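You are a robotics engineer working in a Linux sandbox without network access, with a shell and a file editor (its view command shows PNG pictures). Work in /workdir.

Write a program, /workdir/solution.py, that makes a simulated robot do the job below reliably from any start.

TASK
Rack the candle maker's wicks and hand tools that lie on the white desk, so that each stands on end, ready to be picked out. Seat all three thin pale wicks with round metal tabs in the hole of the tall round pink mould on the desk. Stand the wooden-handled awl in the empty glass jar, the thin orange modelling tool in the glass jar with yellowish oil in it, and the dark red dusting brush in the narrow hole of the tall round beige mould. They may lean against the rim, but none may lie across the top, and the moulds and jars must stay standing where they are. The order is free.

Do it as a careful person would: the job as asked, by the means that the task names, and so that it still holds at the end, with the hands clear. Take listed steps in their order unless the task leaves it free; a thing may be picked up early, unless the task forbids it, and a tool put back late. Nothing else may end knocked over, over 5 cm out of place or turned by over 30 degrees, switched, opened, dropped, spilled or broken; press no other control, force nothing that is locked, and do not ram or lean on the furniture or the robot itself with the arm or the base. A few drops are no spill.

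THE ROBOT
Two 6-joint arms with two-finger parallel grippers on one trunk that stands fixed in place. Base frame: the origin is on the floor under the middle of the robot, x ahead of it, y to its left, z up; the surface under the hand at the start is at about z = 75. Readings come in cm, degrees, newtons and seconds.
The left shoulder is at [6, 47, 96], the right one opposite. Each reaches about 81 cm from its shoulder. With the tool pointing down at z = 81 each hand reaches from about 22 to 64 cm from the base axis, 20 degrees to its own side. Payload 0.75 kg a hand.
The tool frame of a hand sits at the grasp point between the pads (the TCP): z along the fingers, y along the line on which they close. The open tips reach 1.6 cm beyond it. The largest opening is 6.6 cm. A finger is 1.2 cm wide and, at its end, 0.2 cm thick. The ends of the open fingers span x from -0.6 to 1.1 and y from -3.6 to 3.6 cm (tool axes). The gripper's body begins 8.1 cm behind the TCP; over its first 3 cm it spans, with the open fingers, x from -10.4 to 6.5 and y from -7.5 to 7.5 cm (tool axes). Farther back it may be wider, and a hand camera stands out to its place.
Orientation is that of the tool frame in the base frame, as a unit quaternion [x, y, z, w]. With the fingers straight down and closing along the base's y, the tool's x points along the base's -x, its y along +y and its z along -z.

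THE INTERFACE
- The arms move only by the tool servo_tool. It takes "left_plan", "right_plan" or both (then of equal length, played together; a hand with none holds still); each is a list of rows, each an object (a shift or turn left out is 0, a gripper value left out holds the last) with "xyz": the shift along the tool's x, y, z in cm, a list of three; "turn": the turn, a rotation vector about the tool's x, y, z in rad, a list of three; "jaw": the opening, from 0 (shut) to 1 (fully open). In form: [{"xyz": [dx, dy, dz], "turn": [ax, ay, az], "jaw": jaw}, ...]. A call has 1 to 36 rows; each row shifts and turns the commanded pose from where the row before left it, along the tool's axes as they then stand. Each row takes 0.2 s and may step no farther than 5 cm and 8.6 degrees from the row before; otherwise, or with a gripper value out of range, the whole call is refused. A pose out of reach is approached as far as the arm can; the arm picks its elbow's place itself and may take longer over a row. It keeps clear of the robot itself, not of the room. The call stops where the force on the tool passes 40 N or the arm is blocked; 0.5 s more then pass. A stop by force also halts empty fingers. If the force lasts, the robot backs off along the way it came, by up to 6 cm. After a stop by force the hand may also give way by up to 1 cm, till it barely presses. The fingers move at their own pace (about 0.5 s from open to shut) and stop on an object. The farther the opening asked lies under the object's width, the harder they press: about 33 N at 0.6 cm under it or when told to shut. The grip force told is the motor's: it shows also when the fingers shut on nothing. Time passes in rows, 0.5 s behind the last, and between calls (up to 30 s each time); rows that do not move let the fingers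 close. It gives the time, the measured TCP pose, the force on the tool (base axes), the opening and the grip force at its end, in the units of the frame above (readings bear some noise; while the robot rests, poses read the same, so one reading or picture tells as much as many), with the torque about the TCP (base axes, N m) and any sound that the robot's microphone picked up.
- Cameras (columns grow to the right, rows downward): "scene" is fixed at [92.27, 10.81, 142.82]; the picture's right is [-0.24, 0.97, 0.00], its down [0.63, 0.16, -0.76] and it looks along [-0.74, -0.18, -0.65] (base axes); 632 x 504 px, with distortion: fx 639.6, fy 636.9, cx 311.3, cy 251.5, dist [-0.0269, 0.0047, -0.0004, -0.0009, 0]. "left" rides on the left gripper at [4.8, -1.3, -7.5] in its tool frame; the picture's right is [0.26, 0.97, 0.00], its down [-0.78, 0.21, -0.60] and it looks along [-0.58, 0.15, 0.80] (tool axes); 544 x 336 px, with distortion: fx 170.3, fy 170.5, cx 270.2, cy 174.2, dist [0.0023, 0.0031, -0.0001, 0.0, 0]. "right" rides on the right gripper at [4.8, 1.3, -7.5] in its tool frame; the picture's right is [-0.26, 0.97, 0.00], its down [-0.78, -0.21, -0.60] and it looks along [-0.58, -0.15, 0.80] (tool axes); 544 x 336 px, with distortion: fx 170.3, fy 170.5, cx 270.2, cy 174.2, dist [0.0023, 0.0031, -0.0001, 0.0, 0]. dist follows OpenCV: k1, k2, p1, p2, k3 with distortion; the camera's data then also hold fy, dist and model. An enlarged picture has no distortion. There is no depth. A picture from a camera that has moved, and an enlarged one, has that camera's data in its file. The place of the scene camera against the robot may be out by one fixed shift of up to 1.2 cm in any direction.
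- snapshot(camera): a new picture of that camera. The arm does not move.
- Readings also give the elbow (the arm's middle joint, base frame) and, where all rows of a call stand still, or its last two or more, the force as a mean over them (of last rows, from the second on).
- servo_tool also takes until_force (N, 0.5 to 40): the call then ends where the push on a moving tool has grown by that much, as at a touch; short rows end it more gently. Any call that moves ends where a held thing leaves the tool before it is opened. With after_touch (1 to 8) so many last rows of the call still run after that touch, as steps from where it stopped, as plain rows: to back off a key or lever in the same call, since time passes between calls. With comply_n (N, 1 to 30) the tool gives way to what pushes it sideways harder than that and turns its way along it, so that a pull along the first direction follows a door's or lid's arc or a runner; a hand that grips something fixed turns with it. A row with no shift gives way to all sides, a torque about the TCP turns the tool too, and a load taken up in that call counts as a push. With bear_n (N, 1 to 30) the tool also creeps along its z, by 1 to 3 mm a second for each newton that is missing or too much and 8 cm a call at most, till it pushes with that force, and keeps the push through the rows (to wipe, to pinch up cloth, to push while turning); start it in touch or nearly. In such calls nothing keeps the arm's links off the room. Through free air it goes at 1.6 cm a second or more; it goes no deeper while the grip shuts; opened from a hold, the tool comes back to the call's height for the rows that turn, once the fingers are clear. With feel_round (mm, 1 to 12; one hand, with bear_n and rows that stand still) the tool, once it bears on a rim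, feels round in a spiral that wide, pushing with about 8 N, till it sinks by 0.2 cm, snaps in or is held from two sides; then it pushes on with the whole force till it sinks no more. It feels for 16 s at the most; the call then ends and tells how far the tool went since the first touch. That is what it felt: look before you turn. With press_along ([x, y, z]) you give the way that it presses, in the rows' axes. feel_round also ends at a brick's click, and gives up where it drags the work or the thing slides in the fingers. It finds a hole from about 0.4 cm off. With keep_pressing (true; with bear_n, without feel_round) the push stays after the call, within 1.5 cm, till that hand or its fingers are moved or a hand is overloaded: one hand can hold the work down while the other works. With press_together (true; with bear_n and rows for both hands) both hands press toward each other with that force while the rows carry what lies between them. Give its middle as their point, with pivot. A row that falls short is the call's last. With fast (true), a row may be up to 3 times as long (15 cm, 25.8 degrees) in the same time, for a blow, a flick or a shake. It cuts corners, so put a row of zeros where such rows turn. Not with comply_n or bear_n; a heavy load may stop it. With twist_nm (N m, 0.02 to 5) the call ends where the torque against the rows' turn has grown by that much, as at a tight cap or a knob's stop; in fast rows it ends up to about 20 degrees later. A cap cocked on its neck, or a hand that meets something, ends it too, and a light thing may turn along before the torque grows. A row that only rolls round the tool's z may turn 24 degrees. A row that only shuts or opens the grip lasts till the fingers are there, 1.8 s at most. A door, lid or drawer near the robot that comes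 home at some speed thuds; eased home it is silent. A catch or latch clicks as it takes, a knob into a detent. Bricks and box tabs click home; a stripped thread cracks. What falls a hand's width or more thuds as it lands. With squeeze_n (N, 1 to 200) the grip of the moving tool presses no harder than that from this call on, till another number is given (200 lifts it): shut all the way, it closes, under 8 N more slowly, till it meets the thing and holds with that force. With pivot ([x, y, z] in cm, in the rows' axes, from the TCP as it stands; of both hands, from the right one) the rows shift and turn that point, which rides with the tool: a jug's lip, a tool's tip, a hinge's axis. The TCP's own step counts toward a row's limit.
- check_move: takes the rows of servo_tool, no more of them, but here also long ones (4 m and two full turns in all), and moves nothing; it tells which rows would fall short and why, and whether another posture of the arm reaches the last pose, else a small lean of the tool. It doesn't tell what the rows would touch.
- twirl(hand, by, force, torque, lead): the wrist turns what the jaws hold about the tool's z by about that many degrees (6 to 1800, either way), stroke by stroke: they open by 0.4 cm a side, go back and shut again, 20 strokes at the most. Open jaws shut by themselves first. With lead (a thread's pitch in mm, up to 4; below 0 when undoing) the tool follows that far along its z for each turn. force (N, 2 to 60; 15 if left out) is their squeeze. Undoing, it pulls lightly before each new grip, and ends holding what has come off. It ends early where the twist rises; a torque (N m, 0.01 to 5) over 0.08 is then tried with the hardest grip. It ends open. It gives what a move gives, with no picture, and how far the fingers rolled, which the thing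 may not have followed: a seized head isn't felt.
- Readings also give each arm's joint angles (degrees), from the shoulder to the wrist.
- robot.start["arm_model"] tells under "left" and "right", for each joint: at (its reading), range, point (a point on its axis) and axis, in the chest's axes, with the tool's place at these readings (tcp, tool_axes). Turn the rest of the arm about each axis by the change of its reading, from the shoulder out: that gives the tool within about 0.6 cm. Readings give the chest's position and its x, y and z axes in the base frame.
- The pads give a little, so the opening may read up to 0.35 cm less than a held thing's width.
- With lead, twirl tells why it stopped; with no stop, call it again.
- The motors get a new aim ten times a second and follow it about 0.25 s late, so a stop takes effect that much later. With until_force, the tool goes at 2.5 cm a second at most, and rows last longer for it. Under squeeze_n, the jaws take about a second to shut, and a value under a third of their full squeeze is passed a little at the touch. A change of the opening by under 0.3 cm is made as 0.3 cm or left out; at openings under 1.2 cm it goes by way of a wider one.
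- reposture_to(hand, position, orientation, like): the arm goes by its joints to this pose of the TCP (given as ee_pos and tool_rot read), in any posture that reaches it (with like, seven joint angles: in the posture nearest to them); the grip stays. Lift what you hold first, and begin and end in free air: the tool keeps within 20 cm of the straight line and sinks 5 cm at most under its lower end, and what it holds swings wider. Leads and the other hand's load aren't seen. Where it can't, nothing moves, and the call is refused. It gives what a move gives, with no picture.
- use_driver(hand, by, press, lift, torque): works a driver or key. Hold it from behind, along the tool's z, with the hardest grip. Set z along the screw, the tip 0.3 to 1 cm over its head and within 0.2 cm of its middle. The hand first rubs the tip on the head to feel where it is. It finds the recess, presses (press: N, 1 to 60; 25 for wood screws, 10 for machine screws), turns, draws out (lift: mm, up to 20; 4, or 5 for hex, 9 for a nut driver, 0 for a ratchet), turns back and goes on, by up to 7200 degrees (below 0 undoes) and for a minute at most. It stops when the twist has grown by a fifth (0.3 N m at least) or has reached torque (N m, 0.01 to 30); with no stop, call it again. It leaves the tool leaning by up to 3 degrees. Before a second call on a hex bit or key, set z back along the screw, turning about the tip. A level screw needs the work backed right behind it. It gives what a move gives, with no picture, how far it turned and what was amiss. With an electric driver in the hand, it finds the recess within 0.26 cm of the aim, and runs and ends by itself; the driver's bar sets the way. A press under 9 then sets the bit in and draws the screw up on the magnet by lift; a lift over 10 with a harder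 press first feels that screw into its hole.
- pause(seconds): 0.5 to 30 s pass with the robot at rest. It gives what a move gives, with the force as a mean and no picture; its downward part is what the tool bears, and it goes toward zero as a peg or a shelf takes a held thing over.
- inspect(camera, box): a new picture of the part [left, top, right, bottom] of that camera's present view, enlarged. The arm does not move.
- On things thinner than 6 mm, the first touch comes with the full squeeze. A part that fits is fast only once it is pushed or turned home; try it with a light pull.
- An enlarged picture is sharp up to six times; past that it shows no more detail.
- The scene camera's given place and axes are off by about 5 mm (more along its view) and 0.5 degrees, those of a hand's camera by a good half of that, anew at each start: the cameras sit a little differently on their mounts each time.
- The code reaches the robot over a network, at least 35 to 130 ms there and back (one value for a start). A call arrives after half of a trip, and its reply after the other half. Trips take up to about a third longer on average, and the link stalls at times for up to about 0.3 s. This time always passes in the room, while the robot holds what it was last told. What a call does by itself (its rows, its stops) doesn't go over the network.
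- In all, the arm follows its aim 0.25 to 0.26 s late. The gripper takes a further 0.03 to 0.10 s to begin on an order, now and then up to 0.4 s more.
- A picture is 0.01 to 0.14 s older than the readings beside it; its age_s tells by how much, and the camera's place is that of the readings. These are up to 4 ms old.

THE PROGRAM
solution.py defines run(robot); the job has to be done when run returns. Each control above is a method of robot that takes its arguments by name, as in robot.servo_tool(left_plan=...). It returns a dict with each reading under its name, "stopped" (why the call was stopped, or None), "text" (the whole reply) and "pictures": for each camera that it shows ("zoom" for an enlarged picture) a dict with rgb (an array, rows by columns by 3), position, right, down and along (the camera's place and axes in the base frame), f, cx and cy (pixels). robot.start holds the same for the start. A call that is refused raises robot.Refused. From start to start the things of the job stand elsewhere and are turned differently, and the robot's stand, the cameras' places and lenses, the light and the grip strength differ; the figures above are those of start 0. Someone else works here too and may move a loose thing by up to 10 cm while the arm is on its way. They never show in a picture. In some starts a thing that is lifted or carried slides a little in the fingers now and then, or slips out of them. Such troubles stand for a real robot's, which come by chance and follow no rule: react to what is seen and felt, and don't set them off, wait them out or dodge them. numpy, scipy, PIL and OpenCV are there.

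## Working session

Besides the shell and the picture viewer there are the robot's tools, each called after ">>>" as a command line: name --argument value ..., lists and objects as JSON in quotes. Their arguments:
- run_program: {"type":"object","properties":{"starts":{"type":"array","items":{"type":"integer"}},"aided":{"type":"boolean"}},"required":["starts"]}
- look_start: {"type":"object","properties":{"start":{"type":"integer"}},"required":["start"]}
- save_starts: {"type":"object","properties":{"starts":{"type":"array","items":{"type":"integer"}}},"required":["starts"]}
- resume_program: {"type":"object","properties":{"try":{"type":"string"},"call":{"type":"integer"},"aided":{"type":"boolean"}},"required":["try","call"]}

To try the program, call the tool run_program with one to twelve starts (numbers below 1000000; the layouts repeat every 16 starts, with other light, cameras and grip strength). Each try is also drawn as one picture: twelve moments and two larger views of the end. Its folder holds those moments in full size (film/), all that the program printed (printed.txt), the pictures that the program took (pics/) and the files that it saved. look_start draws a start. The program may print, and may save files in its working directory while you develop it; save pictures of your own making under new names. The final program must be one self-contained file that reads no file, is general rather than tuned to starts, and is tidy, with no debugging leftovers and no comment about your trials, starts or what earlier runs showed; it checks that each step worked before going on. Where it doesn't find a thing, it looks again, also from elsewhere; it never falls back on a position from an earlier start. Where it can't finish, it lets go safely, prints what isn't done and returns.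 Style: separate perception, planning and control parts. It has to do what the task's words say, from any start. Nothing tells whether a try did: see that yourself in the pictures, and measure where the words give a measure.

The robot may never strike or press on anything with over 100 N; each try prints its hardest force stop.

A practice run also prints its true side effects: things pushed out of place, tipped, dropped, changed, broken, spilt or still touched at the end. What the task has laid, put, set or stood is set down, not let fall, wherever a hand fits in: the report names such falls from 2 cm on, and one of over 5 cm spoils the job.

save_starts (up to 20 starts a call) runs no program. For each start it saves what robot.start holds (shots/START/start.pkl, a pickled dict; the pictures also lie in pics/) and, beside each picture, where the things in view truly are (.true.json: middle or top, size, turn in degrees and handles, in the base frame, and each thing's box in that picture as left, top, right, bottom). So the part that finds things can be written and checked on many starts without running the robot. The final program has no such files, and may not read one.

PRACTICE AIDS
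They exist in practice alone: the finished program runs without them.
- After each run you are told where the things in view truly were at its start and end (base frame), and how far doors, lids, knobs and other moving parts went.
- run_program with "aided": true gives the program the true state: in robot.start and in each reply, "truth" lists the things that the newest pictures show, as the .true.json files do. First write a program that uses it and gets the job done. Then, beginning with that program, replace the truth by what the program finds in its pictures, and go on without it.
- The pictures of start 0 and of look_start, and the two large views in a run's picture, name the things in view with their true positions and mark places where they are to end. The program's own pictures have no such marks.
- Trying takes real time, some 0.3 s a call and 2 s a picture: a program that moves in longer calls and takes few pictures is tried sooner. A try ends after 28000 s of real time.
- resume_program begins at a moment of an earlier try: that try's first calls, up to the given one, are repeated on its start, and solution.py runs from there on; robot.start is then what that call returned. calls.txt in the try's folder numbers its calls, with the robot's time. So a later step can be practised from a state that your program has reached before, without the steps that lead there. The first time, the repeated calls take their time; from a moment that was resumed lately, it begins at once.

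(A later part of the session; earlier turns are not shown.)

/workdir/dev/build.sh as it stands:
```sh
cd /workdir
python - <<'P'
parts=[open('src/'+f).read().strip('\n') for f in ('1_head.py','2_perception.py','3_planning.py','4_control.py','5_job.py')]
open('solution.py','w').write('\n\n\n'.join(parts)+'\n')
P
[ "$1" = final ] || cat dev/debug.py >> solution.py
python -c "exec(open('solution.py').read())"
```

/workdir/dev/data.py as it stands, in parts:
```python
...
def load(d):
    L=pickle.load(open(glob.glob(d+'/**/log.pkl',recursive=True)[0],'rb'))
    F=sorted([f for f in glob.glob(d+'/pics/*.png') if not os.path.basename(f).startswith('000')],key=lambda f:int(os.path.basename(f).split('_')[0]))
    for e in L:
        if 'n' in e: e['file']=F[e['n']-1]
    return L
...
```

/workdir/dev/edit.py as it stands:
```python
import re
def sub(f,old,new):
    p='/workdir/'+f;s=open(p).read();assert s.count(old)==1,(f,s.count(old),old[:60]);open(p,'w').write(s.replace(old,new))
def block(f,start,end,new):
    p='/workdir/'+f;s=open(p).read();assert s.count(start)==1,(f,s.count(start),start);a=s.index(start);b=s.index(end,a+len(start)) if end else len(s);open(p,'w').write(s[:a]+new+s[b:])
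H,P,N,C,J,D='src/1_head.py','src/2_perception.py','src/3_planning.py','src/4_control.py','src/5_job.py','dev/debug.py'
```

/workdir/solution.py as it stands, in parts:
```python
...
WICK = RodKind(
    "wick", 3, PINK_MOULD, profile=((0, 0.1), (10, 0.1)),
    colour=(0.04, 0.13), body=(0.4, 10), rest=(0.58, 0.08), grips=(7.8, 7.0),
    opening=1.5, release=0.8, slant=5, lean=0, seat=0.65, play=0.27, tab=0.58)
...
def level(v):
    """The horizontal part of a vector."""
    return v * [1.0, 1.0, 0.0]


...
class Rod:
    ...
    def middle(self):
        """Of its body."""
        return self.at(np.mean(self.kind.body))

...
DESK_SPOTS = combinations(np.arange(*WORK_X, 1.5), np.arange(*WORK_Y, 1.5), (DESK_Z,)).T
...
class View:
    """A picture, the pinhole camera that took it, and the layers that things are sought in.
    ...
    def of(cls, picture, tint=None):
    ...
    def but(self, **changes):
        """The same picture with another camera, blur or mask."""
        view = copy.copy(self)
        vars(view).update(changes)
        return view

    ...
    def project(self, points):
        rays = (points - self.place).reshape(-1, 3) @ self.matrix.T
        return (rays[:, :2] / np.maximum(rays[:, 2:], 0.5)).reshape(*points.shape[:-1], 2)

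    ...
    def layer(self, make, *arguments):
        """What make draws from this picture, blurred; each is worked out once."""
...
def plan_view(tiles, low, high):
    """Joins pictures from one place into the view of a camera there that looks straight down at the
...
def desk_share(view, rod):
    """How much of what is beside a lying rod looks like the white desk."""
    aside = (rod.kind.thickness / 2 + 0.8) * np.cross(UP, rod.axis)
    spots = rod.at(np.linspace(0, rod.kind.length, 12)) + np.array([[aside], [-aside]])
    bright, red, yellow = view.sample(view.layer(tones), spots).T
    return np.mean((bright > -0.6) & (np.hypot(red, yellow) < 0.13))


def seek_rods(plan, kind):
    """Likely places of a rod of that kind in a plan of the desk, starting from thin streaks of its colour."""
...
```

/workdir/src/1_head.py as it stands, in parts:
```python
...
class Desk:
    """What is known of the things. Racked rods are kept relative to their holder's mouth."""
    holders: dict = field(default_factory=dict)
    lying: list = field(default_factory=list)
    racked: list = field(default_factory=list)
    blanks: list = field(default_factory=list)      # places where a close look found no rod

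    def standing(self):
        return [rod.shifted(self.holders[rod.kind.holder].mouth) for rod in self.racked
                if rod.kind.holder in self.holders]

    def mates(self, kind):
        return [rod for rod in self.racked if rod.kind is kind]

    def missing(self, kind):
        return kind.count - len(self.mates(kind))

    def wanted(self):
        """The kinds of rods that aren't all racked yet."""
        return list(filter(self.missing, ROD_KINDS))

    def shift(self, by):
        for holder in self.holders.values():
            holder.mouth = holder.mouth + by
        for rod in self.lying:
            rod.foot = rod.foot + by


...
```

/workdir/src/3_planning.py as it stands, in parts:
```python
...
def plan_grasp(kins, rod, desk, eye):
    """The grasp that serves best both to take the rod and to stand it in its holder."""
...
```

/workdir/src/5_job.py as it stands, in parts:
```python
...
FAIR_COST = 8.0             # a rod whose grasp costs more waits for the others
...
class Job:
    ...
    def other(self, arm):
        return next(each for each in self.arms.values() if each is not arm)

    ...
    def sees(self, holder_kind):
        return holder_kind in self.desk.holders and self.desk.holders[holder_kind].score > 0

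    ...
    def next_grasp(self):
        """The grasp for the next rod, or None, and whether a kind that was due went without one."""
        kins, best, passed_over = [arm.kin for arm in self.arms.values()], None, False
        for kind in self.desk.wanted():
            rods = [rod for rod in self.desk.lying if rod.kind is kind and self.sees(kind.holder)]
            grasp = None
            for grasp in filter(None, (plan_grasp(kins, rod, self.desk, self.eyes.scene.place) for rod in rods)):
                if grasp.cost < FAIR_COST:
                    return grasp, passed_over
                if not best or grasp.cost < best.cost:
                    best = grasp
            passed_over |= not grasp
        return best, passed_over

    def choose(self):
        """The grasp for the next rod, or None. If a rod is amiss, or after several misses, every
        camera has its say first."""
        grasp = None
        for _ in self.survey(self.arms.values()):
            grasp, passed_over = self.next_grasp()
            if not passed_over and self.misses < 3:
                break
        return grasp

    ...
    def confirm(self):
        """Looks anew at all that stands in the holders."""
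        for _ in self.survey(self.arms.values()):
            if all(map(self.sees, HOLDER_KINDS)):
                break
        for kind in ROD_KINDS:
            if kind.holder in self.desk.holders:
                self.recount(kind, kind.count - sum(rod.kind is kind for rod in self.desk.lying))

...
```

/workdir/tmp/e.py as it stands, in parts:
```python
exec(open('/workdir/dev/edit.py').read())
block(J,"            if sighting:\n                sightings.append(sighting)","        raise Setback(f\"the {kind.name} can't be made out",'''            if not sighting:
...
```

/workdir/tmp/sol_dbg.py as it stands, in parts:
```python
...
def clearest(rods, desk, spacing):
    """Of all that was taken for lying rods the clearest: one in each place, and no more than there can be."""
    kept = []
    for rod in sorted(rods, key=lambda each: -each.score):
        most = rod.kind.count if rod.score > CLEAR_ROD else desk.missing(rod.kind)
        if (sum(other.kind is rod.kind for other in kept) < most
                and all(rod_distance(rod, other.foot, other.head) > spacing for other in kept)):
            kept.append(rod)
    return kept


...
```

```bash
cd /workdir && sed -n '/^class Eyes/,$p' src/2_perception.py; python - <<'E'
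import itertools
L=[l.split() for l in open('/workdir/runs/081_start829/calls.txt')]
o=[]
for k,g in itertools.groupby(L[:330],key=lambda l:l[3]):
    g=list(g);o.append('%s:%s%d'%(g[0][0],k[:2],len(g)))
print(' '.join(o))
E
ls runs/081_start829/pics | grep -E '(left|right).png' | sort -n | head -50 | tr '\n' ' '
```

```text
class Eyes:
    """Takes enlarged pictures with the three cameras."""

    def __init__(self, robot):
        self.robot = robot
        self.scene = View.of(robot.start["pictures"]["scene"])

    def _whole(self, camera):
        return self.scene if camera == "scene" else View.of(self.robot.snapshot(camera=camera)["pictures"][camera])

    def _part(self, camera, whole, low, high):
        reply = self.robot.inspect(camera=camera, box=[int(edge) for edge in (*low, *high)])
        return View.of(reply["pictures"]["zoom"], whole.tint).but(place=whole.place)

    def look(self, camera, points, margin):
        """A view of the points with a margin round them, as far as the camera takes them in."""
        whole = self._whole(camera)
        pixels = whole.project(np.array(points)[:, None] + margin * np.r_[np.eye(3), -np.eye(3)]).reshape(-1, 2)
        low = np.clip(pixels.min(0), 0, whole.size - 40)
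        return self._part(camera, whole, low, np.clip(pixels.max(0), low + 40, whole.size))

    def plan(self, camera):
        """A plan of the desk; of a hand's camera, the part under it."""
        whole = self._whole(camera)
        spots = DESK_SPOTS
        if camera != "scene":
            spots = spots[np.linalg.norm(level(spots - whole.place), axis=1) < 32]
        tile = whole.size / 3
        stride = (whole.size - tile) / 3
        pixels = np.r_[whole.project(spots), [whole.size / 2]]
        pixels = pixels[np.all((pixels >= 0) & (pixels < whole.size), 1)]
        corners = stride * np.unique(np.clip(np.round((pixels - tile / 2) / stride), 0, 3).astype(int), axis=0)
        tiles = [self._part(camera, whole, corner, corner + tile) for corner in corners]
        return plan_view(tiles, spots.min(0)[:2] - 6, spots.max(0)[:2] + 6)

    def lying(self, hand, rod, reach):
        """The lying rod as the hand's camera shows it, or None. In a burnt-out picture it may be faint."""
        view = self.look(hand, [rod.foot, rod.head], reach + 0.5).but(blur=0.7)
        seen = fit_lying(view, rod, (reach, reach))
        return seen if seen.score > SURE_ROD - 0.18 * ramp(burnt(view).mean(), 0.15, 0.4) else None

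    def holder(self, camera, holder, points):
        """A view of the holder and the points, pinned to the holder; None if it doesn't show that.
        The scene camera has told where the holder is, while a hand's camera has to find it first."""
        seen, roll = holder, 0.3 * DEG
        if camera != "scene":
            wide = self.look(camera, [holder.at(4)], 10.0)
            seen, roll = sight_holder(wide, holder, (6, 6, 7 * DEG), (0.17, 0.17, 3.5 * DEG)), 4 * DEG
        points = np.r_[holder.mouth + 2 * np.array([EX, -EX, EY, -EY]), [holder.at(1.5)], points]
        view = self.look(camera, points + seen.mouth - holder.mouth, 3.0)
        seen = sight_holder(view, seen, (0.6, 0.6, roll, 2.0), (0.12, 0.12, roll / 2, 1.0))
        return pin(view, seen, holder) if seen.score > SURE_HOLDER - 0.22 else None

1:ch1 2:se1 3:ch1 4:se1 5:in10 15:ch1 16:se2 18:sn1 19:in1 20:se1 21:sn1 22:in1 23:se1 24:in3 27:se3 30:sn1 31:in1 32:se13 45:ch1 46:se1 47:in3 50:se1 51:ch1 52:se1 53:sn1 54:in1 55:sn1 56:in1 57:se4 61:in1 62:sn1 63:in1 64:sn1 65:in1 66:ch1 67:se15 82:ch1 83:se1 84:in1 85:se1 86:ch1 87:se1 88:sn1 89:in1 90:sn1 91:in1 92:ch1 93:se1 94:in10 104:ch1 105:se2 107:sn1 108:in1 109:se1 110:in1 111:se3 114:sn1 115:in1 116:se9 125:ch1 126:se1 127:in3 130:se1 131:ch1 132:se1 133:sn1 134:in1 135:sn1 136:in1 137:se4 141:in1 142:sn1 143:in1 144:sn1 145:in1 146:ch1 147:se16 163:ch1 164:se1 165:in1 166:se1 167:ch1 168:se1 169:sn1 170:in1 171:sn1 172:in1 173:ch1 174:se1 175:in10 185:se1 186:ch1 187:se1 188:sn1 189:in9 198:se1 199:ch1 200:se1 201:sn1 202:in11 213:se1 214:ch1 215:se1 216:sn1 217:in11 228:se1 229:ch1 230:se1 231:sn1 232:in10 242:ch1 243:se2 245:ch1 246:se1 247:sn1 248:in10 258:se1 259:ch1 260:se1 261:sn1 262:in10 272:se1 273:ch1 274:se1 275:sn1 276:in11 287:se1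 288:ch1 289:se1 290:sn1 291:in10 301:ch1 302:se1 303:ch1 304:se2 306:sn1 307:in1 308:se1 309:in2 311:se3 314:sn1 315:in1 316:se10 326:ch1 327:se1 328:in3
000_left.png 000_right.png 020_left.png 023_left.png 033_left.png 060_right.png 062_right.png 070_right.png 072_right.png 100_left.png 103_left.png 122_left.png 130_left.png 152_right.png 154_right.png 162_right.png 164_right.png 192_left.png 194_left.png 213_left.png 226_left.png 242_left.png 258_left.png 274_right.png 289_right.png 304_right.png 319_right.png 336_left.png 344_left.png 367_right.png 369_right.png 377_right.png 379_right.png 413_left.png 415_left.png 433_left.png 446_left.png 460_left.png 476_left.png 492_right.png 507_right.png 522_right.png 537_right.png 554_left.png 571_left.png 585_left.png 600_left.png 615_left.png 632_right.png 646_right.png 
```

```bash
cd /workdir && cat dev/t_survey.py | head -40; cat dev/data.py | head -40; cat runs/081_start829/pics/214_zoom.json; ls runs/081_start829/pics | grep png | sort -n | awk -F_ '$1>=195 && $1<276' | tr '\n' ' '
```

```text
import sys;sys.path.insert(0,'dev')
from lib import *
R=['009_start0','010_start1','013_start2','009_start3','010_start4','010_start5']+['013_start%d'%i for i in range(6,17)]
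if sys.argv[1:]: R=[R[int(i)] for i in sys.argv[1:]]
ims=[]
for r in R:
    L=load('runs/'+r);tint=wide_tint('runs/'+r,'scene');T=[View.of(pic(e),tint) for e in L if e['tag']=='tile6'];W0.clear();d=true_desk(L[0]['truth'])
    t=time.time();v=plan_view(T,(17,-56),(72,52));im=label(v.rgb,r,50,2);o=r[9:]
    H=find_holders(v,Desk());sh=H[PINK_MOULD].mouth-d.holders[PINK_MOULD].mouth
    for k,f in H.items():
        o+=' |%s %.2f(%.1f)'%(k.name[0],f.score,np.linalg.norm(f.mouth-d.holders[k].mouth-sh));draw_holder(im,v,f)
        o+='/%.2f'%max([0]+[g.score for g in seek_holders(v,k,[]) if all(np.linalg.norm(g.mouth-h.mouth)>5.5 for h in (H.values() if k.glass else [f]))])
    for k in ROD_KINDS:
        F=find_rods(v,k,Desk(H));o+=' |'+k.name[0]
        for f in F[:k.count]:
            x=min((x for x in d.lying if x.kind is k),key=lambda x:np.linalg.norm(centre(f)-centre(x)))
            o+=' %.2f(%.1f,%.2f)'%(f.score,np.linalg.norm(centre(f)-centre(x)-sh),f.margin*(np.sign(f.axis@x.axis) if k.tab else 1));draw_rod(im,v,f)
        o+='/%.2f'%(F[k.count].score if len(F)>k.count else 0)
    print(o.replace('0.','.'),round(time.time()-t,1));ims.append(im)
sheet(ims,3 if len(ims)>4 else 1,'tmp/a.png',660 if len(ims)>4 else None)
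import pickle,glob,cv2,os
def load(d):
    L=pickle.load(open(glob.glob(d+'/**/log.pkl',recursive=True)[0],'rb'))
    F=sorted([f for f in glob.glob(d+'/pics/*.png') if not os.path.basename(f).startswith('000')],key=lambda f:int(os.path.basename(f).split('_')[0]))
    for e in L:
        if 'n' in e: e['file']=F[e['n']-1]
    return L
def pic(e): return dict(e['pic'],rgb=cv2.imread(e['file'])[...,::-1].copy())
{"position": [26.33, 36.51, 102.9], "right": [-0.1476, 0.9836, -0.1035], "down": [0.7541, 0.1797, 0.6317], "along": [0.64, 0.0152, -0.7682], "f": 506.0, "cx": 794.6, "cy": 512.5, "age_s": 0.035}195_zoom.png 199_zoom.png 200_zoom.png 201_zoom.png 202_zoom.png 203_zoom.png 204_zoom.png 205_zoom.png 206_zoom.png 207_zoom.png 208_zoom.png 213_left.png 214_zoom.png 215_zoom.png 216_zoom.png 217_zoom.png 218_zoom.png 219_zoom.png 220_zoom.png 221_zoom.png 222_zoom.png 226_left.png 227_zoom.png 228_zoom.png 229_zoom.png 230_zoom.png 231_zoom.png 232_zoom.png 233_zoom.png 234_zoom.png 235_zoom.png 236_zoom.png 238_zoom.png 242_left.png 243_zoom.png 244_zoom.png 245_zoom.png 246_zoom.png 247_zoom.png 248_zoom.png 249_zoom.png 250_zoom.png 251_zoom.png 252_zoom.png 253_zoom.png 258_left.png 259_zoom.png 260_zoom.png 261_zoom.png 262_zoom.png 263_zoom.png 264_zoom.png 265_zoom.png 266_zoom.png 267_zoom.png 268_zoom.png 274_right.png 275_zoom.png 
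```

```bash
cd /workdir && cat > dev/t_plan.py <<'E'
import sys,json,glob,os
exec(open('/workdir/solution.py').read().split('# ---- development')[0])
np.set_printoptions(precision=2,suppress=True,linewidth=200)
def pic(f):
    p=json.load(open(f[:-3]+'json'));p['rgb']=cv2.imread(f)[...,::-1].copy();return p
def files(run): return {int(os.path.basename(f).split('_')[0]):f for f in glob.glob('/workdir/runs/'+run+'/pics/*.png')}
def plan_of(run,a,b):
    F=files(run);scene='zoom' in F[a]
    whole=View.of(pic('/workdir/runs/'+run+'/pics/000_scene.png' if scene else F[a]))
    T=[View.of(pic(F[n]),whole.tint).but(place=whole.place) for n in range(a+(not scene),b+1) if n in F]
    spots=DESK_SPOTS if scene else DESK_SPOTS[np.linalg.norm(level(DESK_SPOTS-whole.place),axis=1)<32]
    return plan_view(T,spots.min(0)[:2]-6,spots.max(0)[:2]+6)
def crop(v,layer,x,y,r=9):
    u,w=np.int32(v.project(np.array([[x,y,75.3]]))[0]);R=int(r*14)
    return cv2.getRectSubPix(np.float32(layer),(2*R,2*R),(float(u),float(w)))
E
cat > tmp/x.py <<'E'
exec(open('/workdir/dev/t_plan.py').read())
rows=[]
for a,b in((5,15),(199,208),(213,222),(242,253)):
    v=plan_of('081_start829',a,b);print(a,v.tint)
    for r in seek_rods(v,WICK): print('  %.2f'%r.score,r.middle[:2],r.axis[:2],'%.2f'%desk_share(v,r))
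    t=v.layer(tones)
    rows.append(np.vstack([crop(v,v.rgb,28,22)[...,::-1],np.dstack([crop(v,v.layer(likeness,WICK.colour),28,22)*64]*3),np.dstack([128+crop(v,t[...,2],28,22)*700]*3)]))
cv2.imwrite('tmp/a.png',cv2.resize(np.clip(np.hstack(rows),0,255),None,fx=1.5,fy=1.5))
E
python tmp/x.py
```

```text
5 [5.31 5.27 5.2 ]
  0.82 [35.84  9.67] [1.   0.01] 1.00
  0.64 [59.93 32.06] [1.   0.04] 0.62
  0.67 [25.71 25.68] [-1.   -0.02] 1.00
  0.65 [25.15 17.63] [-1.   -0.01] 1.00
  0.31 [65.63 21.62] [-0.07  1.  ] 0.00
  0.28 [64.15 41.17] [-0.55 -0.83] 0.12
  0.26 [62.56 42.79] [-0.29 -0.96] 0.12
199 [5.31 5.27 5.2 ]
  0.95 [31.22 17.07] [-0.96 -0.26] 0.46
  0.64 [59.96 32.05] [1.   0.04] 0.62
  0.67 [26.82 17.64] [-1.   -0.01] 0.88
  0.27 [65.73 18.44] [ 0.01 -1.  ] 0.25
  0.27 [64.24 41.23] [-0.56 -0.83] 0.12
  0.24 [61.13 36.14] [-0.77 -0.64] 0.33
  0.32 [68.25 31.6 ] [ 0.99 -0.15] 0.29
213 [5.33 5.3  5.25]
  0.61 [26.58 20.06] [-1.    0.06] 0.58
  0.25 [49.97  0.63] [0.95 0.3 ] 0.42
  0.28 [50.72  6.13] [0.85 0.52] 0.04
  0.27 [50.19 -2.28] [-0.01  1.  ] 0.67
  0.30 [50.46  4.87] [-0.07 -1.  ] 0.00
  0.22 [63.2  18.89] [-0.36 -0.93] 0.46
  0.28 [62.04 13.91] [-0.18 -0.98] 0.12
242 [5.37 5.34 5.29]
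  0.92 [50.37 22.08] [0.98 0.17] 0.50
  0.92 [49.17 22.74] [0.98 0.21] 0.33
  0.70 [27.42 19.67] [-1.    0.03] 0.83
  0.39 [55.45 16.62] [1.   0.06] 0.00
  0.29 [ 24.2  -15.59] [ 0.92 -0.38] 0.00
  0.25 [ 35.64 -12.25] [-0.11  0.99] 0.17
  0.33 [64.82 15.  ] [0.17 0.98] 0.54[ WARN:0@4.383] global loadsave.cpp:1063 imwrite_ Unsupported depth image for selected encoder is fallbacked to CV_8U.
```

View /workdir/tmp/a.png

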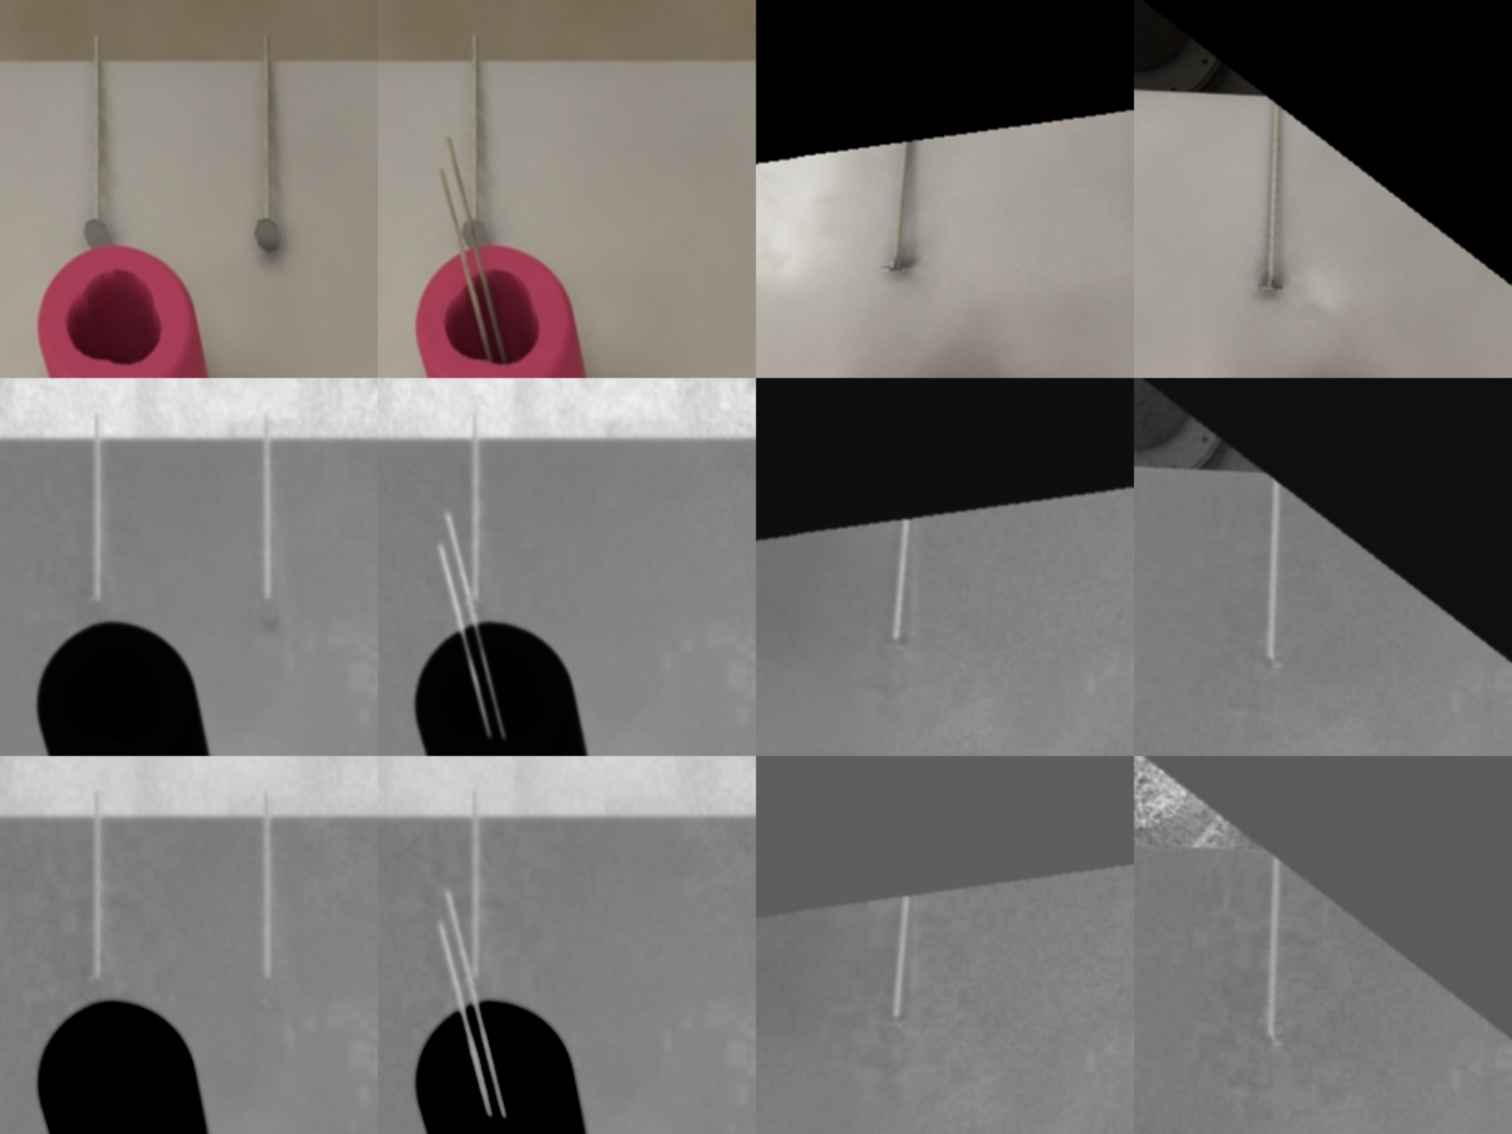

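```bash
cd /workdir && python - <<'E'
exec(open('/workdir/dev/edit.py').read())
sub(H,"""    blanks: list = field(default_factory=list)      # places where a close look found no rod
""","""    blanks: list = field(default_factory=list)      # places where a close look found no rod
    nooks: list = field(default_factory=list)       # places where no hand could get at a rod
""")
sub(H,"""    def wanted(self):
""","""    def tally(self, kind, rods):
        \"\"\"How many of the lying rods count as that kind. One in a nook can't be checked, so it doesn't.\"\"\"
        return sum(all(np.linalg.norm(rod.middle - nook) > 4 for nook in self.nooks)
                   for rod in rods if rod.kind is kind)

    def wanted(self):
""")
sub(P,"""        if (sum(other.kind is rod.kind for other in kept) < most
""","""        if (desk.tally(rod.kind, kept) < most
""")
block(J,"        kins, best, passed_over =","    def choose(self):","""        kins, awkward, passed_over = [arm.kin for arm in self.arms.values()], [], False
        for kind in self.desk.wanted():
            for rod in [rod for rod in self.desk.lying if rod.kind is kind and self.sees(kind.holder)]:
                grasp = plan_grasp(kins, rod, self.desk, self.eyes.scene.place)
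                if not grasp:
                    self.desk.nooks.append(rod.middle)
                elif grasp.cost < FAIR_COST:
                    return grasp, passed_over
                else:
                    awkward.append(grasp)
            passed_over |= all(grasp.rod.kind is not kind for grasp in awkward)
        return min(awkward, key=lambda grasp: grasp.cost, default=None), passed_over

""")
sub(J,"kind.count - sum(rod.kind is kind for rod in self.desk.lying))","kind.count - self.desk.tally(kind, self.desk.lying))")
E
sh dev/build.sh
```

```text
(no output)
```

>>> run_program --starts '[829,845,861,877,836,837]'

```text
start 829: the program ran to its end; ended at 740 s after 1021 calls; force stops 0; side effects: none; picture: runs/082_start829/film.png
truly, at the start (base frame, cm): tabbed wick middle [27.0, 20.0, 75.3], turned -90.0 degrees; tall pink tulip mould middle [41.9, 22.3, 78.0], turned 168.0 degrees; tabbed wick middle [37.0, 12.0, 75.4], turned -90.0 degrees; tabbed wick middle [27.0, 28.0, 75.3], turned -90.0 degrees; wooden awl middle [28.8, 4.8, 75.7], turned 39.0 degrees; empty candle jar middle [51.4, -1.3, 78.4], turned 7.0 degrees; orange modelling tool middle [33.1, -11.1, 75.5], turned -73.0 degrees; empty candle jar middle [53.2, 9.5, 78.4], turned 85.0 degrees; dusting brush middle [44.7, -28.2, 75.6], turned 38.0 degrees; tall rosebud mould middle [47.6, -16.9, 78.0], turned -92.0 degrees; warming plate cord middle [59.9, -24.0, 75.7]; warming plate middle [68.8, 26.3, 80.4], turned -88.0 degrees
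truly, at the end (base frame, cm): tabbed wick middle [41.5, 24.0, 82.0], turned -38.0 degrees; tall pink tulip mould middle [41.9, 22.3, 78.0], turned 168.0 degrees; tabbed wick middle [42.8, 21.9, 82.0], turned 15.0 degrees; tabbed wick middle [41.8, 24.2, 81.8], turned -43.0 degrees; wooden awl middle [50.7, 0.0, 81.2], turned -67.0 degrees; empty candle jar middle [51.4, -1.3, 78.4], turned 7.0 degrees; orange modelling tool middle [54.7, 7.3, 82.4], turned 127.0 degrees; empty candle jar middle [53.2, 9.5, 78.4], turned 85.0 degrees; dusting brush middle [50.8, -19.2, 84.8], turned -37.0 degrees; tall rosebud mould middle [47.6, -16.9, 78.0], turned -92.0 degrees
truly, parts that move: fan button slides from 0 (shut) to 2 (open) mm: -0 at the start, -0 to -0 on the way, -0 at the end; warming plate minus key slides from 0 (shut) to 2 (open) mm: -0 at the start, -0 to -0 on the way, -0 at the end; fan rotor turns from 0 (shut) to 360 (open) degrees: 0 at the start, 0 to 0 on the way, 0 at the end; warming plate plus key slides from 0 (shut) to 2 (open) mm: -0 at the start, -0 to -0 on the way, -0 at the end; dial turns from 0 (shut) to 355 (open) degrees: 0 at the start, 0 to 0 on the way, 0 at the end; wick case lid turns from 0 (shut) to 125 (open) degrees: -0 at the start, -0 to -0 on the way, -0 at the end
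Trying again: the wick is not where it was seen
Trying again: the wick is not where it was seen
Trying again: the modelling tool is not where it was seen
Trying again: the brush is not where it was seen
All wicks and tools stand in their holders.

start 845: the program ran to its end; ended at 538 s after 607 calls; force stops 0; side effects: none; picture: runs/082_start845/film.png
truly, at the start (base frame, cm): tabbed wick middle [27.0, 20.0, 75.3], turned -90.0 degrees; tall pink tulip mould middle [41.9, 22.3, 78.0], turned 168.0 degrees; tabbed wick middle [37.0, 12.0, 75.4], turned -90.0 degrees; tabbed wick middle [27.0, 28.0, 75.3], turned -90.0 degrees; wooden awl middle [28.8, 4.8, 75.7], turned 39.0 degrees; empty candle jar middle [51.4, -1.3, 78.4], turned 7.0 degrees; orange modelling tool middle [33.1, -11.1, 75.5], turned -73.0 degrees; empty candle jar middle [53.2, 9.5, 78.4], turned 85.0 degrees; dusting brush middle [44.6, -28.2, 75.6], turned 38.0 degrees; tall rosebud mould middle [47.6, -16.9, 78.0], turned -92.0 degrees; warming plate middle [68.8, 26.3, 80.4], turned -88.0 degrees; warming plate cord middle [59.9, -24.0, 75.7]; fan button middle [70.4, 4.1, 77.9], slid to -0.0 (shut 0.0, open 0.2); blue hand fan middle [72.5, 4.7, 76.8], turned -74.0 degrees
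truly, at the end (base frame, cm): tabbed wick middle [41.2, 22.2, 82.0], turned 96.0 degrees; tall pink tulip mould middle [41.9, 22.3, 78.0], turned 168.0 degrees; tabbed wick middle [42.6, 21.8, 82.0], turned -163.0 degrees; tabbed wick middle [42.6, 24.0, 82.0], turned 97.0 degrees; wooden awl middle [50.2, -2.2, 81.2], turned 34.0 degrees; empty candle jar middle [51.4, -1.3, 78.4], turned 7.0 degrees; orange modelling tool middle [55.9, 9.7, 82.4], turned -174.0 degrees; empty candle jar middle [53.2, 9.5, 78.4], turned 85.0 degrees; dusting brush middle [45.8, -13.5, 85.0], turned 112.0 degrees; tall rosebud mould middle [47.6, -16.9, 78.0], turned -92.0 degrees; small weighing cup middle [16.5, 67.5, 77.3], turned -90.0 degrees
truly, parts that move: fan button slides from 0 (shut) to 2 (open) mm: -0 at the start, -0 to -0 on the way, -0 at the end; fan rotor turns from 0 (shut) to 360 (open) degrees: 0 at the start, 0 to 0 on the way, 0 at the end; dial turns from 0 (shut) to 355 (open) degrees: 0 at the start, 0 to 0 on the way, 0 at the end; wick case lid turns from 0 (shut) to 125 (open) degrees: -0 at the start, -0 to -0 on the way, -0 at the end
All wicks and tools stand in their holders.

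start 861: the program ran to its end; ended at 521 s after 639 calls; force stops 0; side effects: none; picture: runs/082_start861/film.png
truly, at the start (base frame, cm): tabbed wick middle [27.0, 20.0, 75.3], turned -90.0 degrees; tall pink tulip mould middle [41.9, 22.3, 78.0], turned 168.0 degrees; tabbed wick middle [37.0, 12.0, 75.4], turned -90.0 degrees; tabbed wick middle [27.0, 28.0, 75.3], turned -90.0 degrees; wooden awl middle [28.8, 4.8, 75.7], turned 39.0 degrees; empty candle jar middle [51.4, -1.3, 78.4], turned 7.0 degrees; orange modelling tool middle [33.1, -11.1, 75.5], turned -73.0 degrees; empty candle jar middle [53.2, 9.5, 78.4], turned 85.0 degrees; dusting brush middle [44.7, -28.2, 75.6], turned 38.0 degrees; tall rosebud mould middle [47.6, -16.9, 78.0], turned -92.0 degrees; warming plate cord middle [59.9, -24.0, 75.7]
truly, at the end (base frame, cm): tabbed wick middle [42.5, 21.7, 82.0], turned -21.0 degrees; tall pink tulip mould middle [41.9, 22.3, 78.0], turned 168.0 degrees; tabbed wick middle [41.4, 22.0, 82.0], turned 145.0 degrees; tabbed wick middle [42.3, 24.1, 82.0], turned -64.0 degrees; wooden awl middle [50.5, -0.1, 81.2], turned -55.0 degrees; empty candle jar middle [51.4, -1.3, 78.4], turned 7.0 degrees; orange modelling tool middle [55.9, 9.9, 82.4], turned -172.0 degrees; empty candle jar middle [53.2, 9.5, 78.4], turned 85.0 degrees; dusting brush middle [45.4, -13.8, 85.0], turned 119.0 degrees; tall rosebud mould middle [47.6, -16.9, 78.0], turned -92.0 degrees; small weighing cup middle [16.5, 67.5, 77.3], turned -90.0 degrees
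truly, parts that move: fan button slides from 0 (shut) to 2 (open) mm: -0 at the start, -0 to -0 on the way, -0 at the end; fan rotor turns from 0 (shut) to 360 (open) degrees: 0 at the start, 0 to 0 on the way, 0 at the end; wick case lid turns from 0 (shut) to 125 (open) degrees: -0 at the start, -0 to -0 on the way, -0 at the end; dial turns from 0 (shut) to 355 (open) degrees: 0 at the start, 0 to 0 on the way, 0 at the end
Trying again: the brush is not where it was seen
All wicks and tools stand in their holders.

start 877: the program ran to its end; ended at 491 s after 617 calls; force stops 0; side effects: none; picture: runs/082_start877/film.png
truly, at the start (base frame, cm): tabbed wick middle [27.0, 20.0, 75.3], turned -90.0 degrees; tall pink tulip mould middle [41.9, 22.3, 78.0], turned 168.0 degrees; tabbed wick middle [37.0, 12.0, 75.4], turned -90.0 degrees; tabbed wick middle [27.0, 28.0, 75.3], turned -90.0 degrees; wooden awl middle [28.8, 4.8, 75.7], turned 39.0 degrees; empty candle jar middle [51.4, -1.3, 78.4], turned 7.0 degrees; orange modelling tool middle [33.1, -11.1, 75.5], turned -73.0 degrees; empty candle jar middle [53.2, 9.5, 78.4], turned 85.0 degrees; dusting brush middle [44.7, -28.2, 75.6], turned 38.0 degrees; tall rosebud mould middle [47.6, -16.9, 78.0], turned -92.0 degrees; warming plate cord middle [59.9, -24.0, 75.7]
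truly, at the end (base frame, cm): tabbed wick middle [41.3, 22.1, 82.0], turned 16.0 degrees; tall pink tulip mould middle [41.9, 22.3, 78.0], turned 168.0 degrees; tabbed wick middle [42.4, 24.1, 81.9], turned -126.0 degrees; tabbed wick middle [42.7, 21.8, 82.0], turned 93.0 degrees; wooden awl middle [49.8, -1.8, 81.3], turned -8.0 degrees; empty candle jar middle [51.4, -1.3, 78.4], turned 7.0 degrees; orange modelling tool middle [55.9, 9.9, 82.4], turned -172.0 degrees; empty candle jar middle [53.2, 9.5, 78.4], turned 85.0 degrees; dusting brush middle [46.6, -13.1, 84.9], turned 101.0 degrees; tall rosebud mould middle [47.6, -16.9, 78.0], turned -92.0 degrees; small weighing cup middle [16.5, 67.5, 77.3], turned -90.0 degrees
truly, parts that move: fan button slides from 0 (shut) to 2 (open) mm: -0 at the start, -0 to -0 on the way, -0 at the end; fan rotor turns from 0 (shut) to 360 (open) degrees: 0 at the start, 0 to 0 on the way, 0 at the end; dial turns from 0 (shut) to 355 (open) degrees: 0 at the start, 0 to 0 on the way, 0 at the end
All wicks and tools stand in their holders.

start 836: the program ran to its end; ended at 526 s after 605 calls; force stops 0; side effects: none; picture: runs/082_start836/film.png
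truly, at the start (base frame, cm): tabbed wick middle [27.0, 20.0, 75.3], turned -90.0 degrees; tall pink tulip mould middle [46.2, 22.1, 78.0], turned -108.0 degrees; tabbed wick middle [37.0, 12.0, 75.4], turned -90.0 degrees; tabbed wick middle [27.0, 28.0, 75.3], turned -90.0 degrees; wooden awl middle [34.8, -1.1, 75.7], turned -46.0 degrees; empty candle jar middle [52.9, 1.8, 78.4], turned -91.0 degrees; orange modelling tool middle [24.3, -22.5, 75.5], turned -98.0 degrees; empty candle jar middle [48.0, 11.1, 78.4], turned 66.0 degrees; dusting brush middle [32.0, -42.9, 75.6], turned -76.0 degrees; tall rosebud mould middle [43.1, -12.7, 78.0], turned -71.0 degrees; warming plate middle [68.8, 26.3, 80.4], turned -88.0 degrees; warming plate cord middle [59.9, -24.0, 75.7]; fan button middle [70.4, 4.1, 77.9], slid to -0.0 (shut 0.0, open 0.2)
truly, at the end (base frame, cm): tabbed wick middle [45.5, 21.8, 82.0], turned 146.0 degrees; tall pink tulip mould middle [46.2, 22.1, 78.0], turned -108.0 degrees; tabbed wick middle [46.8, 21.8, 82.0], turned 147.0 degrees; tabbed wick middle [46.2, 23.9, 81.9], turned 146.0 degrees; wooden awl middle [52.2, 0.4, 81.2], turned 62.0 degrees; empty candle jar middle [52.9, 1.8, 78.4], turned -91.0 degrees; orange modelling tool middle [50.7, 11.0, 82.5], turned 179.0 degrees; empty candle jar middle [48.0, 11.1, 78.4], turned 66.0 degrees; dusting brush middle [42.4, -8.9, 84.9], turned 96.0 degrees; tall rosebud mould middle [43.1, -12.7, 78.0], turned -71.0 degrees; small weighing cup middle [16.5, 67.5, 77.3], turned -90.0 degrees
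truly, parts that move: fan button slides from 0 (shut) to 2 (open) mm: -0 at the start, -0 to -0 on the way, -0 at the end; fan rotor turns from 0 (shut) to 360 (open) degrees: 0 at the start, 0 to 0 on the way, 0 at the end; top drawer unit drawer slides from 0 (shut) to 535 (open) mm: 0 at the start, 0 to 0 on the way, 0 at the end; dial turns from 0 (shut) to 355 (open) degrees: 0 at the start, 0 to 0 on the way, 0 at the end; wick case lid turns from 0 (shut) to 125 (open) degrees: -0 at the start, -0 to -0 on the way, -0 at the end
All wicks and tools stand in their holders.

start 837: the program ran to its end; ended at 661 s after 791 calls; force stops 0; side effects: none; picture: runs/082_start837/film.png
truly, at the start (base frame, cm): tabbed wick middle [27.0, 30.0, 75.3], turned -90.0 degrees; tall pink tulip mould middle [53.3, 32.2, 78.0], turned 34.0 degrees; tabbed wick middle [37.0, 22.0, 75.4], turned -90.0 degrees; tabbed wick middle [27.0, 38.0, 75.3], turned -90.0 degrees; wooden awl middle [31.3, 14.0, 75.7], turned 172.0 degrees; empty candle jar middle [48.2, 6.4, 78.4], turned 43.0 degrees; orange modelling tool middle [31.2, 3.7, 75.5], turned -162.0 degrees; empty candle jar middle [49.4, 20.5, 78.4], turned 178.0 degrees; dusting brush middle [32.3, -28.5, 75.6], turned -91.0 degrees; tall rosebud mould middle [51.0, -5.7, 78.0], turned 12.0 degrees; warming plate cord middle [59.9, -14.0, 75.7]; warming plate middle [68.8, 36.3, 80.4], turned -88.0 degrees
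truly, at the end (base frame, cm): tabbed wick middle [53.1, 34.1, 81.9], turned 29.0 degrees; tall pink tulip mould middle [53.3, 32.2, 78.0], turned 34.0 degrees; tabbed wick middle [53.8, 31.8, 82.0], turned -150.0 degrees; tabbed wick middle [52.2, 31.9, 82.0], turned 77.0 degrees; wooden awl middle [49.7, 6.8, 81.2], turned -158.0 degrees; empty candle jar middle [48.2, 6.4, 78.4], turned 43.0 degrees; orange modelling tool middle [51.8, 19.3, 82.4], turned -28.0 degrees; empty candle jar middle [49.4, 20.6, 78.4], turned 177.0 degrees; dusting brush middle [54.1, -8.2, 84.9], turned -35.0 degrees; tall rosebud mould middle [51.0, -5.7, 78.0], turned 12.0 degrees; warming plate middle [68.8, 36.3, 80.4], turned -88.0 degrees
truly, parts that move: fan button slides from 0 (shut) to 2 (open) mm: -0 at the start, -0 to -0 on the way, -0 at the end; fan rotor turns from 0 (shut) to 360 (open) degrees: 0 at the start, 0 to 0 on the way, 0 at the end; sprung tweezer leaf turns from 0 (shut) to 6 (open) degrees: -0 at the start, -0 to -0 on the way, -0 at the end; top drawer unit drawer slides from 0 (shut) to 535 (open) mm: 0 at the start, 0 to 0 on the way, 0 at the end; dial turns from 0 (shut) to 355 (open) degrees: 0 at the start, 0 to 0 on the way, 0 at the end; wick case lid turns from 0 (shut) to 125 (open) degrees: -0 at the start, -0 to -0 on the way, -0 at the end
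Trying again: the pink mould is no longer seen in its place
STOP c556 9 (left hand): the held thing left the tool; the commanded pose is now the measured one
Trying again: the wick has left the fingers
Trying again: the pink mould is no longer seen in its place
All wicks and tools stand in their holders.
```

```bash
cd /workdir && grep -E 'RACK|close|Trying|standing' runs/082_start829/out.txt | cut -c1-150; grep survey runs/082_start829/out.txt | cut -d'|' -f2 | uniq -c | head -24; echo; grep -vE 'survey (left|right)|ease|nb |SKIP' runs/082_start837/out.txt | awk '/STOP/{f=NR} {a[NR]=$0} END{for(i=f-22;i<f+22;i++) print substr(a[i],1,170)}'
```

```text
   4 c14 RACK wick [35.84  9.66 75.32] 0.8 left [7.8 1.  5.  0. ] [-49.  35.  81.  -4.  67. -48.]
  11 c19   close 0.69 [1.23 2.02] -3.0
  13 c22   close 0.75 [-0.1   0.06] -0.2
  18 c31   close 0.65 [0.16 0.25] 0.0
  75 c91   standing 1/1 views 2 0.99 [ 0.5 -0.3  1.1] t0
  80 c103 RACK wick [27.06 27.75 75.32] 4.5 left [7.8 1.  0.  0. ] [-43.   3. 133.   0.  44. 136.]
  90 c108   close 0.64 [ 0.22 -0.72] -2.8
  95 c115   close 0.62 [ 0.41 -0.01] -0.0
 149 c175   standing 2/2 views 2 1.00 [0.9 1.7 0.7] t23 0.89 [ 0.6 -0.3  1.1] t3
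 213 c305 RACK wick [26.59 14.24 75.32] 2.7 left [7.8 1.  0.  0. ] [-58.  18. 110.   0.  52. 111.]
 220 c310   close 0.46 [3.1  4.71] -10.5
Trying again: the wick is not where it was seen
 225 c323 RACK wick [29.94 24.33 75.32] 2.5 left [7.8 1.  0.  0. ] [-44.  10. 124.   0.  47. 136.]
 236 c328   close 0.07 [4.08 2.35] 3.7
Trying again: the wick is not where it was seen
 301 c460 RACK modelling tool [36.59 -7.16 75.45] 1.3 left [10.2  1.  25.   0. ] [ -58.   45.   67.   -9.   45. -160.]
 306 c465   close 0.23 [-3.22 -4.43] 8.9
Trying again: the modelling tool is not where it was seen
 369 c597 RACK modelling tool [ 33.   -11.72  75.45] 1.4 left [10.2 -1.  25.   0. ] [-64.  51.  54.  -7.  51.  16.]
 375 c602   close 0.74 [ 0.59 -0.06] 0.7
 379 c608   close 0.95 [-0.07 -0.28] 0.7
 462 c691   standing 1/1 views 2 0.84 [ 1.5 -2.2  0.7] t40
 466 c703 RACK wick [25.38 20.56 75.32] 5.0 left [7.8 1.  5.  0. ] [-57.   8. 126.   6.  43. 118.]
 476 c708   close 0.82 [ 1.33 -1.68] -3.2
 478 c711   close 0.81 [-0.04  0.1 ] 0.5
 481 c717   close 0.67 [-0.64 -0.  ] -0.7
 543 c782   standing 3/3 views 2 0.97 [0.3 1.6 0.7] t24 0.89 [ 0.7 -0.5  1.1] t2 0.79 [-0.4  1.5  0.9] t16
 550 c794 RACK awl [26.04  2.47 75.76] 2.7 right [10.6  1.   0.  -5. ] [  66.   41.   69.    5.   67. -155.]
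 561 c799   close 0.96 [ 0.67 -0.03] 5.6
 565 c805   close 0.93 [-0.42  0.07] 1.0
 628 c872   standing 1/1 views 2 0.92 [-0.4  1.5 -0.3] t36
 631 c884 RACK brush [ 41.38 -28.39  75.53] 0.7 right [ 8.6  1.  18.   0. ] [29. 32. 89. -3. 77. -8.]
 637 c889   close 1.07 [ 2.01 -1.57] 7.3
Trying again: the brush is not where it was seen
 640 c901 RACK brush [ 43.55 -29.85  75.53] 0.9 right [ 8.6  1.  10.   0. ] [ 26.  29.  93.  -2.  68. -11.]
 645 c906   close 1.05 [-0.4  -0.38] 7.6
 649 c911   close 0.95 [0.21 0.21] 0.3
 702 c969   standing 1/1 views 2 0.89 [ 3.1 -1.9  3.7] t39
 712 c989   standing 3/3 views 2 1.00 [-0.5  1.7  1. ] t11 0.89 [0.3 1.5 0.6] t26 0.83 [ 0.8 -0.4  1.1] t1
 722 c999   standing 1/1 views 2 0.92 [ 1.6 -2.3  0.6] t41
 729 c1009   standing 1/1 views 2 1.02 [-0.4  1.5 -0.3] t36
 736 c1019   standing 1/1 views 2 0.99 [ 3.1 -1.9  3.7] t39
      1  a 1.05 [25.  0.] b 1.03 [ 41. -33.] m 1.01 [ 32. -14.] w 0.82 [36. 10.] w 0.67 [26. 26.] w 0.65 [25. 18.]
      1  a 1.04 [26.  2.] b 1.02 [ 43. -30.] m 1.01 [ 33. -12.] w 0.66 [27. 28.] w 0.64 [27. 20.]
      1  a 1.04 [26.  2.] b 1.02 [ 43. -30.] m 1.01 [ 33. -12.] w 0.65 [62. 34.]
      2  a 1.04 [26.  2.] b 1.02 [ 43. -30.] m 1.01 [ 33. -12.] w 0.65 [62. 34.] w 0.46 [26. 20.]
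      5  a 1.04 [26.  2.] b 1.02 [ 43. -30.] m 1.01 [ 33. -12.] w 0.65 [62. 34.] w 0.50 [28. 20.]
      1  a 1.04 [26.  2.] b 1.02 [ 43. -30.] m 1.01 [ 33. -12.] w 0.66 [27. 14.]
      1  a 1.04 [29.  7.] b 1.02 [ 46. -26.] m 1.01 [37. -7.] w 0.64 [30. 24.]
      1  a 1.05 [29.  7.] b 1.02 [ 46. -26.] m 1.01 [37. -7.] w 0.64 [65. 39.]
      2  a 1.05 [29.  7.] b 1.02 [ 46. -26.] m 1.01 [37. -7.] w 0.64 [65. 39.] w 0.46 [26. 20.]
      6  a 1.05 [29.  7.] b 1.02 [ 46. -26.] m 1.01 [37. -7.] w 0.73 [50. 22.]
      3  a 1.05 [29.  7.] b 1.02 [ 46. -26.] m 0.86 [37. -7.] w 0.65 [65. 39.] w 0.48 [30. 24.]
      1  a 1.05 [29.  7.] b 1.02 [ 46. -26.] m 0.86 [37. -7.] w 0.70 [50. 22.]
      5  a 1.05 [29.  7.] b 1.02 [ 46. -26.] m 0.92 [ 33. -12.] w 0.70 [50. 22.]
      1  a 1.05 [25.  3.] b 1.03 [ 42. -30.] w 0.65 [60. 35.] w 0.64 [25. 21.]
      1  a 1.04 [26.  2.] b 1.02 [ 43. -30.]
      1  b 1.03 [ 41. -28.]
      1  b 1.02 [ 44. -30.]
      1 

 375 c455   measured rough [-0.35 -0.47  2.98] doubt 0.21 mis 0.5 tilt 22.2 
 384 c464     held 0.78 [-0.19 -0.31  0.02] pin s 0.88 0.1 r0
 384 c468     held 0.81 [-0.13 -0.22 -0.18] pin l 0.92 2.2 r1
 384 c468   measured fine [-0.43 -0.19  0.58] doubt 0.21 mis 0.0 tilt 21.7 
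 387 c471     held 0.79 [0.31 0.23 0.07] pin s 0.87 0.2 r-0
 387 c475     held 0.82 [-0.17 -0.3   0.04] pin l 0.94 2.2 r2
 387 c475   measured fine [0.12 0.23 1.07] doubt 0.21 mis 0.0 tilt 23.4 
 402 c488   feel False [-0.05  0.08  0.03]
 403 c489   jaws 0.86 -> 5.58
 416 c500   standing 1/1 views 2 0.89 [ 2.6 -2.5  3.7] t39
 421 c515 survey scene p 0.99 [52.9 33.3] b 0.84 [50.8 -5.3] j 0.86 [49.  21.5] e 0.75 [48.   7.1] | w 0.85 [26. 39.]
 421 c515 RACK wick [26.17 38.89 75.32] 17.0 left [  7.   1. -10. -10.] [-26.   1. 137.   5.  56. 149.]
 431 c520   close 0.70 [ 0.07 -1.83] 1.3
 433 c523   close 0.67 [-0.1   0.05] -0.2
 437 c529   close 0.60 [1.15 0.37] 0.2
 444 c537   feel True [ 0.03 -0.01 -0.03]
 445 c538   jaws 1.47 -> 0.09
 448 c539   seating 9.7 [ -2.  35. 131.  42. -91. -10.] [-0.56 -0.33 -3.9 ] away [-0.67  0.67  0.33]
 452 c542 REPOSTURE
 455 c551   NOPIN s 0.07 0.7 r-0
Trying again: the pink mould is no longer seen in its place
 461 c554 REPOSTURE
STOP c556 9 (left hand): the held thing left the tool; the commanded pose is now the measured one
 467 c573 survey scene p 0.99 [52.9 31.5] b 0.84 [50.8 -7. ] j 0.86 [48.9 19.7] e 0.74 [47.9  5.4] | w 0.79 [38. 41.]
 467 c573   seating 9.8 [   4.   38.  121. -118.   92.  161.] [-0.56 -0.33 -3.9 ] away [-0.47  0.82  0.33]
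Trying again: the wick has left the fingers
 488 c585   standing 2/2 views 2 1.05 [-0.2  1.5  0.8] t19 0.93 [ 0.4 -0.4  1.1] t2
 496 c600 survey scene p 0.99 [52.9 31.5] b 0.84 [50.8 -7. ] j 0.86 [48.9 19.7] e 0.75 [47.9  5.3] | w 0.80 [38. 41.]
 496 c600 RACK wick [38.09 40.93 75.32] 7.1 left [7.8 1.  5.  0. ] [-10.  13. 119.  -1.  53.  -9.]
 504 c605   close 0.72 [0.75 0.34] 0.8
 510 c616   close 0.56 [0.24 0.29] -0.2
 520 c628   feel True [ 0.06  0.06 -0.02]
 522 c629   jaws 1.46 -> 0.06
 523 c630   seating 6.5 [-21.  20. 140.  -7. -69.   2.] [-0.65  0.   -3.9 ] away [-0.91  0.24  0.33]
 527 c633 REPOSTURE
 529 c647   NOPIN s -0.00 0.0 r0
Trying again: the pink mould is no longer seen in its place
 535 c650 REPOSTURE
 538 c665 survey scene p 0.99 [53.7 31.9] b 0.85 [51.5 -6.7] j 0.86 [49.7 20. ] e 0.75 [48.7  5.7] |
 538 c665   seating 7.9 [-41.  26. 127. -59. -74.  23.] [-0.65  0.   -3.9 ] away [-0.91 -0.24  0.33]
 546 c668 REPOSTURE
 548 c671   NOPIN s 0.02 0.2 r-0
 553 c678     held 1.06 [ 0.47 -0.65 -0.66] pin r 0.97 2.1 r4
 561 c685     held 0.72 [ 0.46 -0.03  0.27] pin r 0.95 1.3 r3
```

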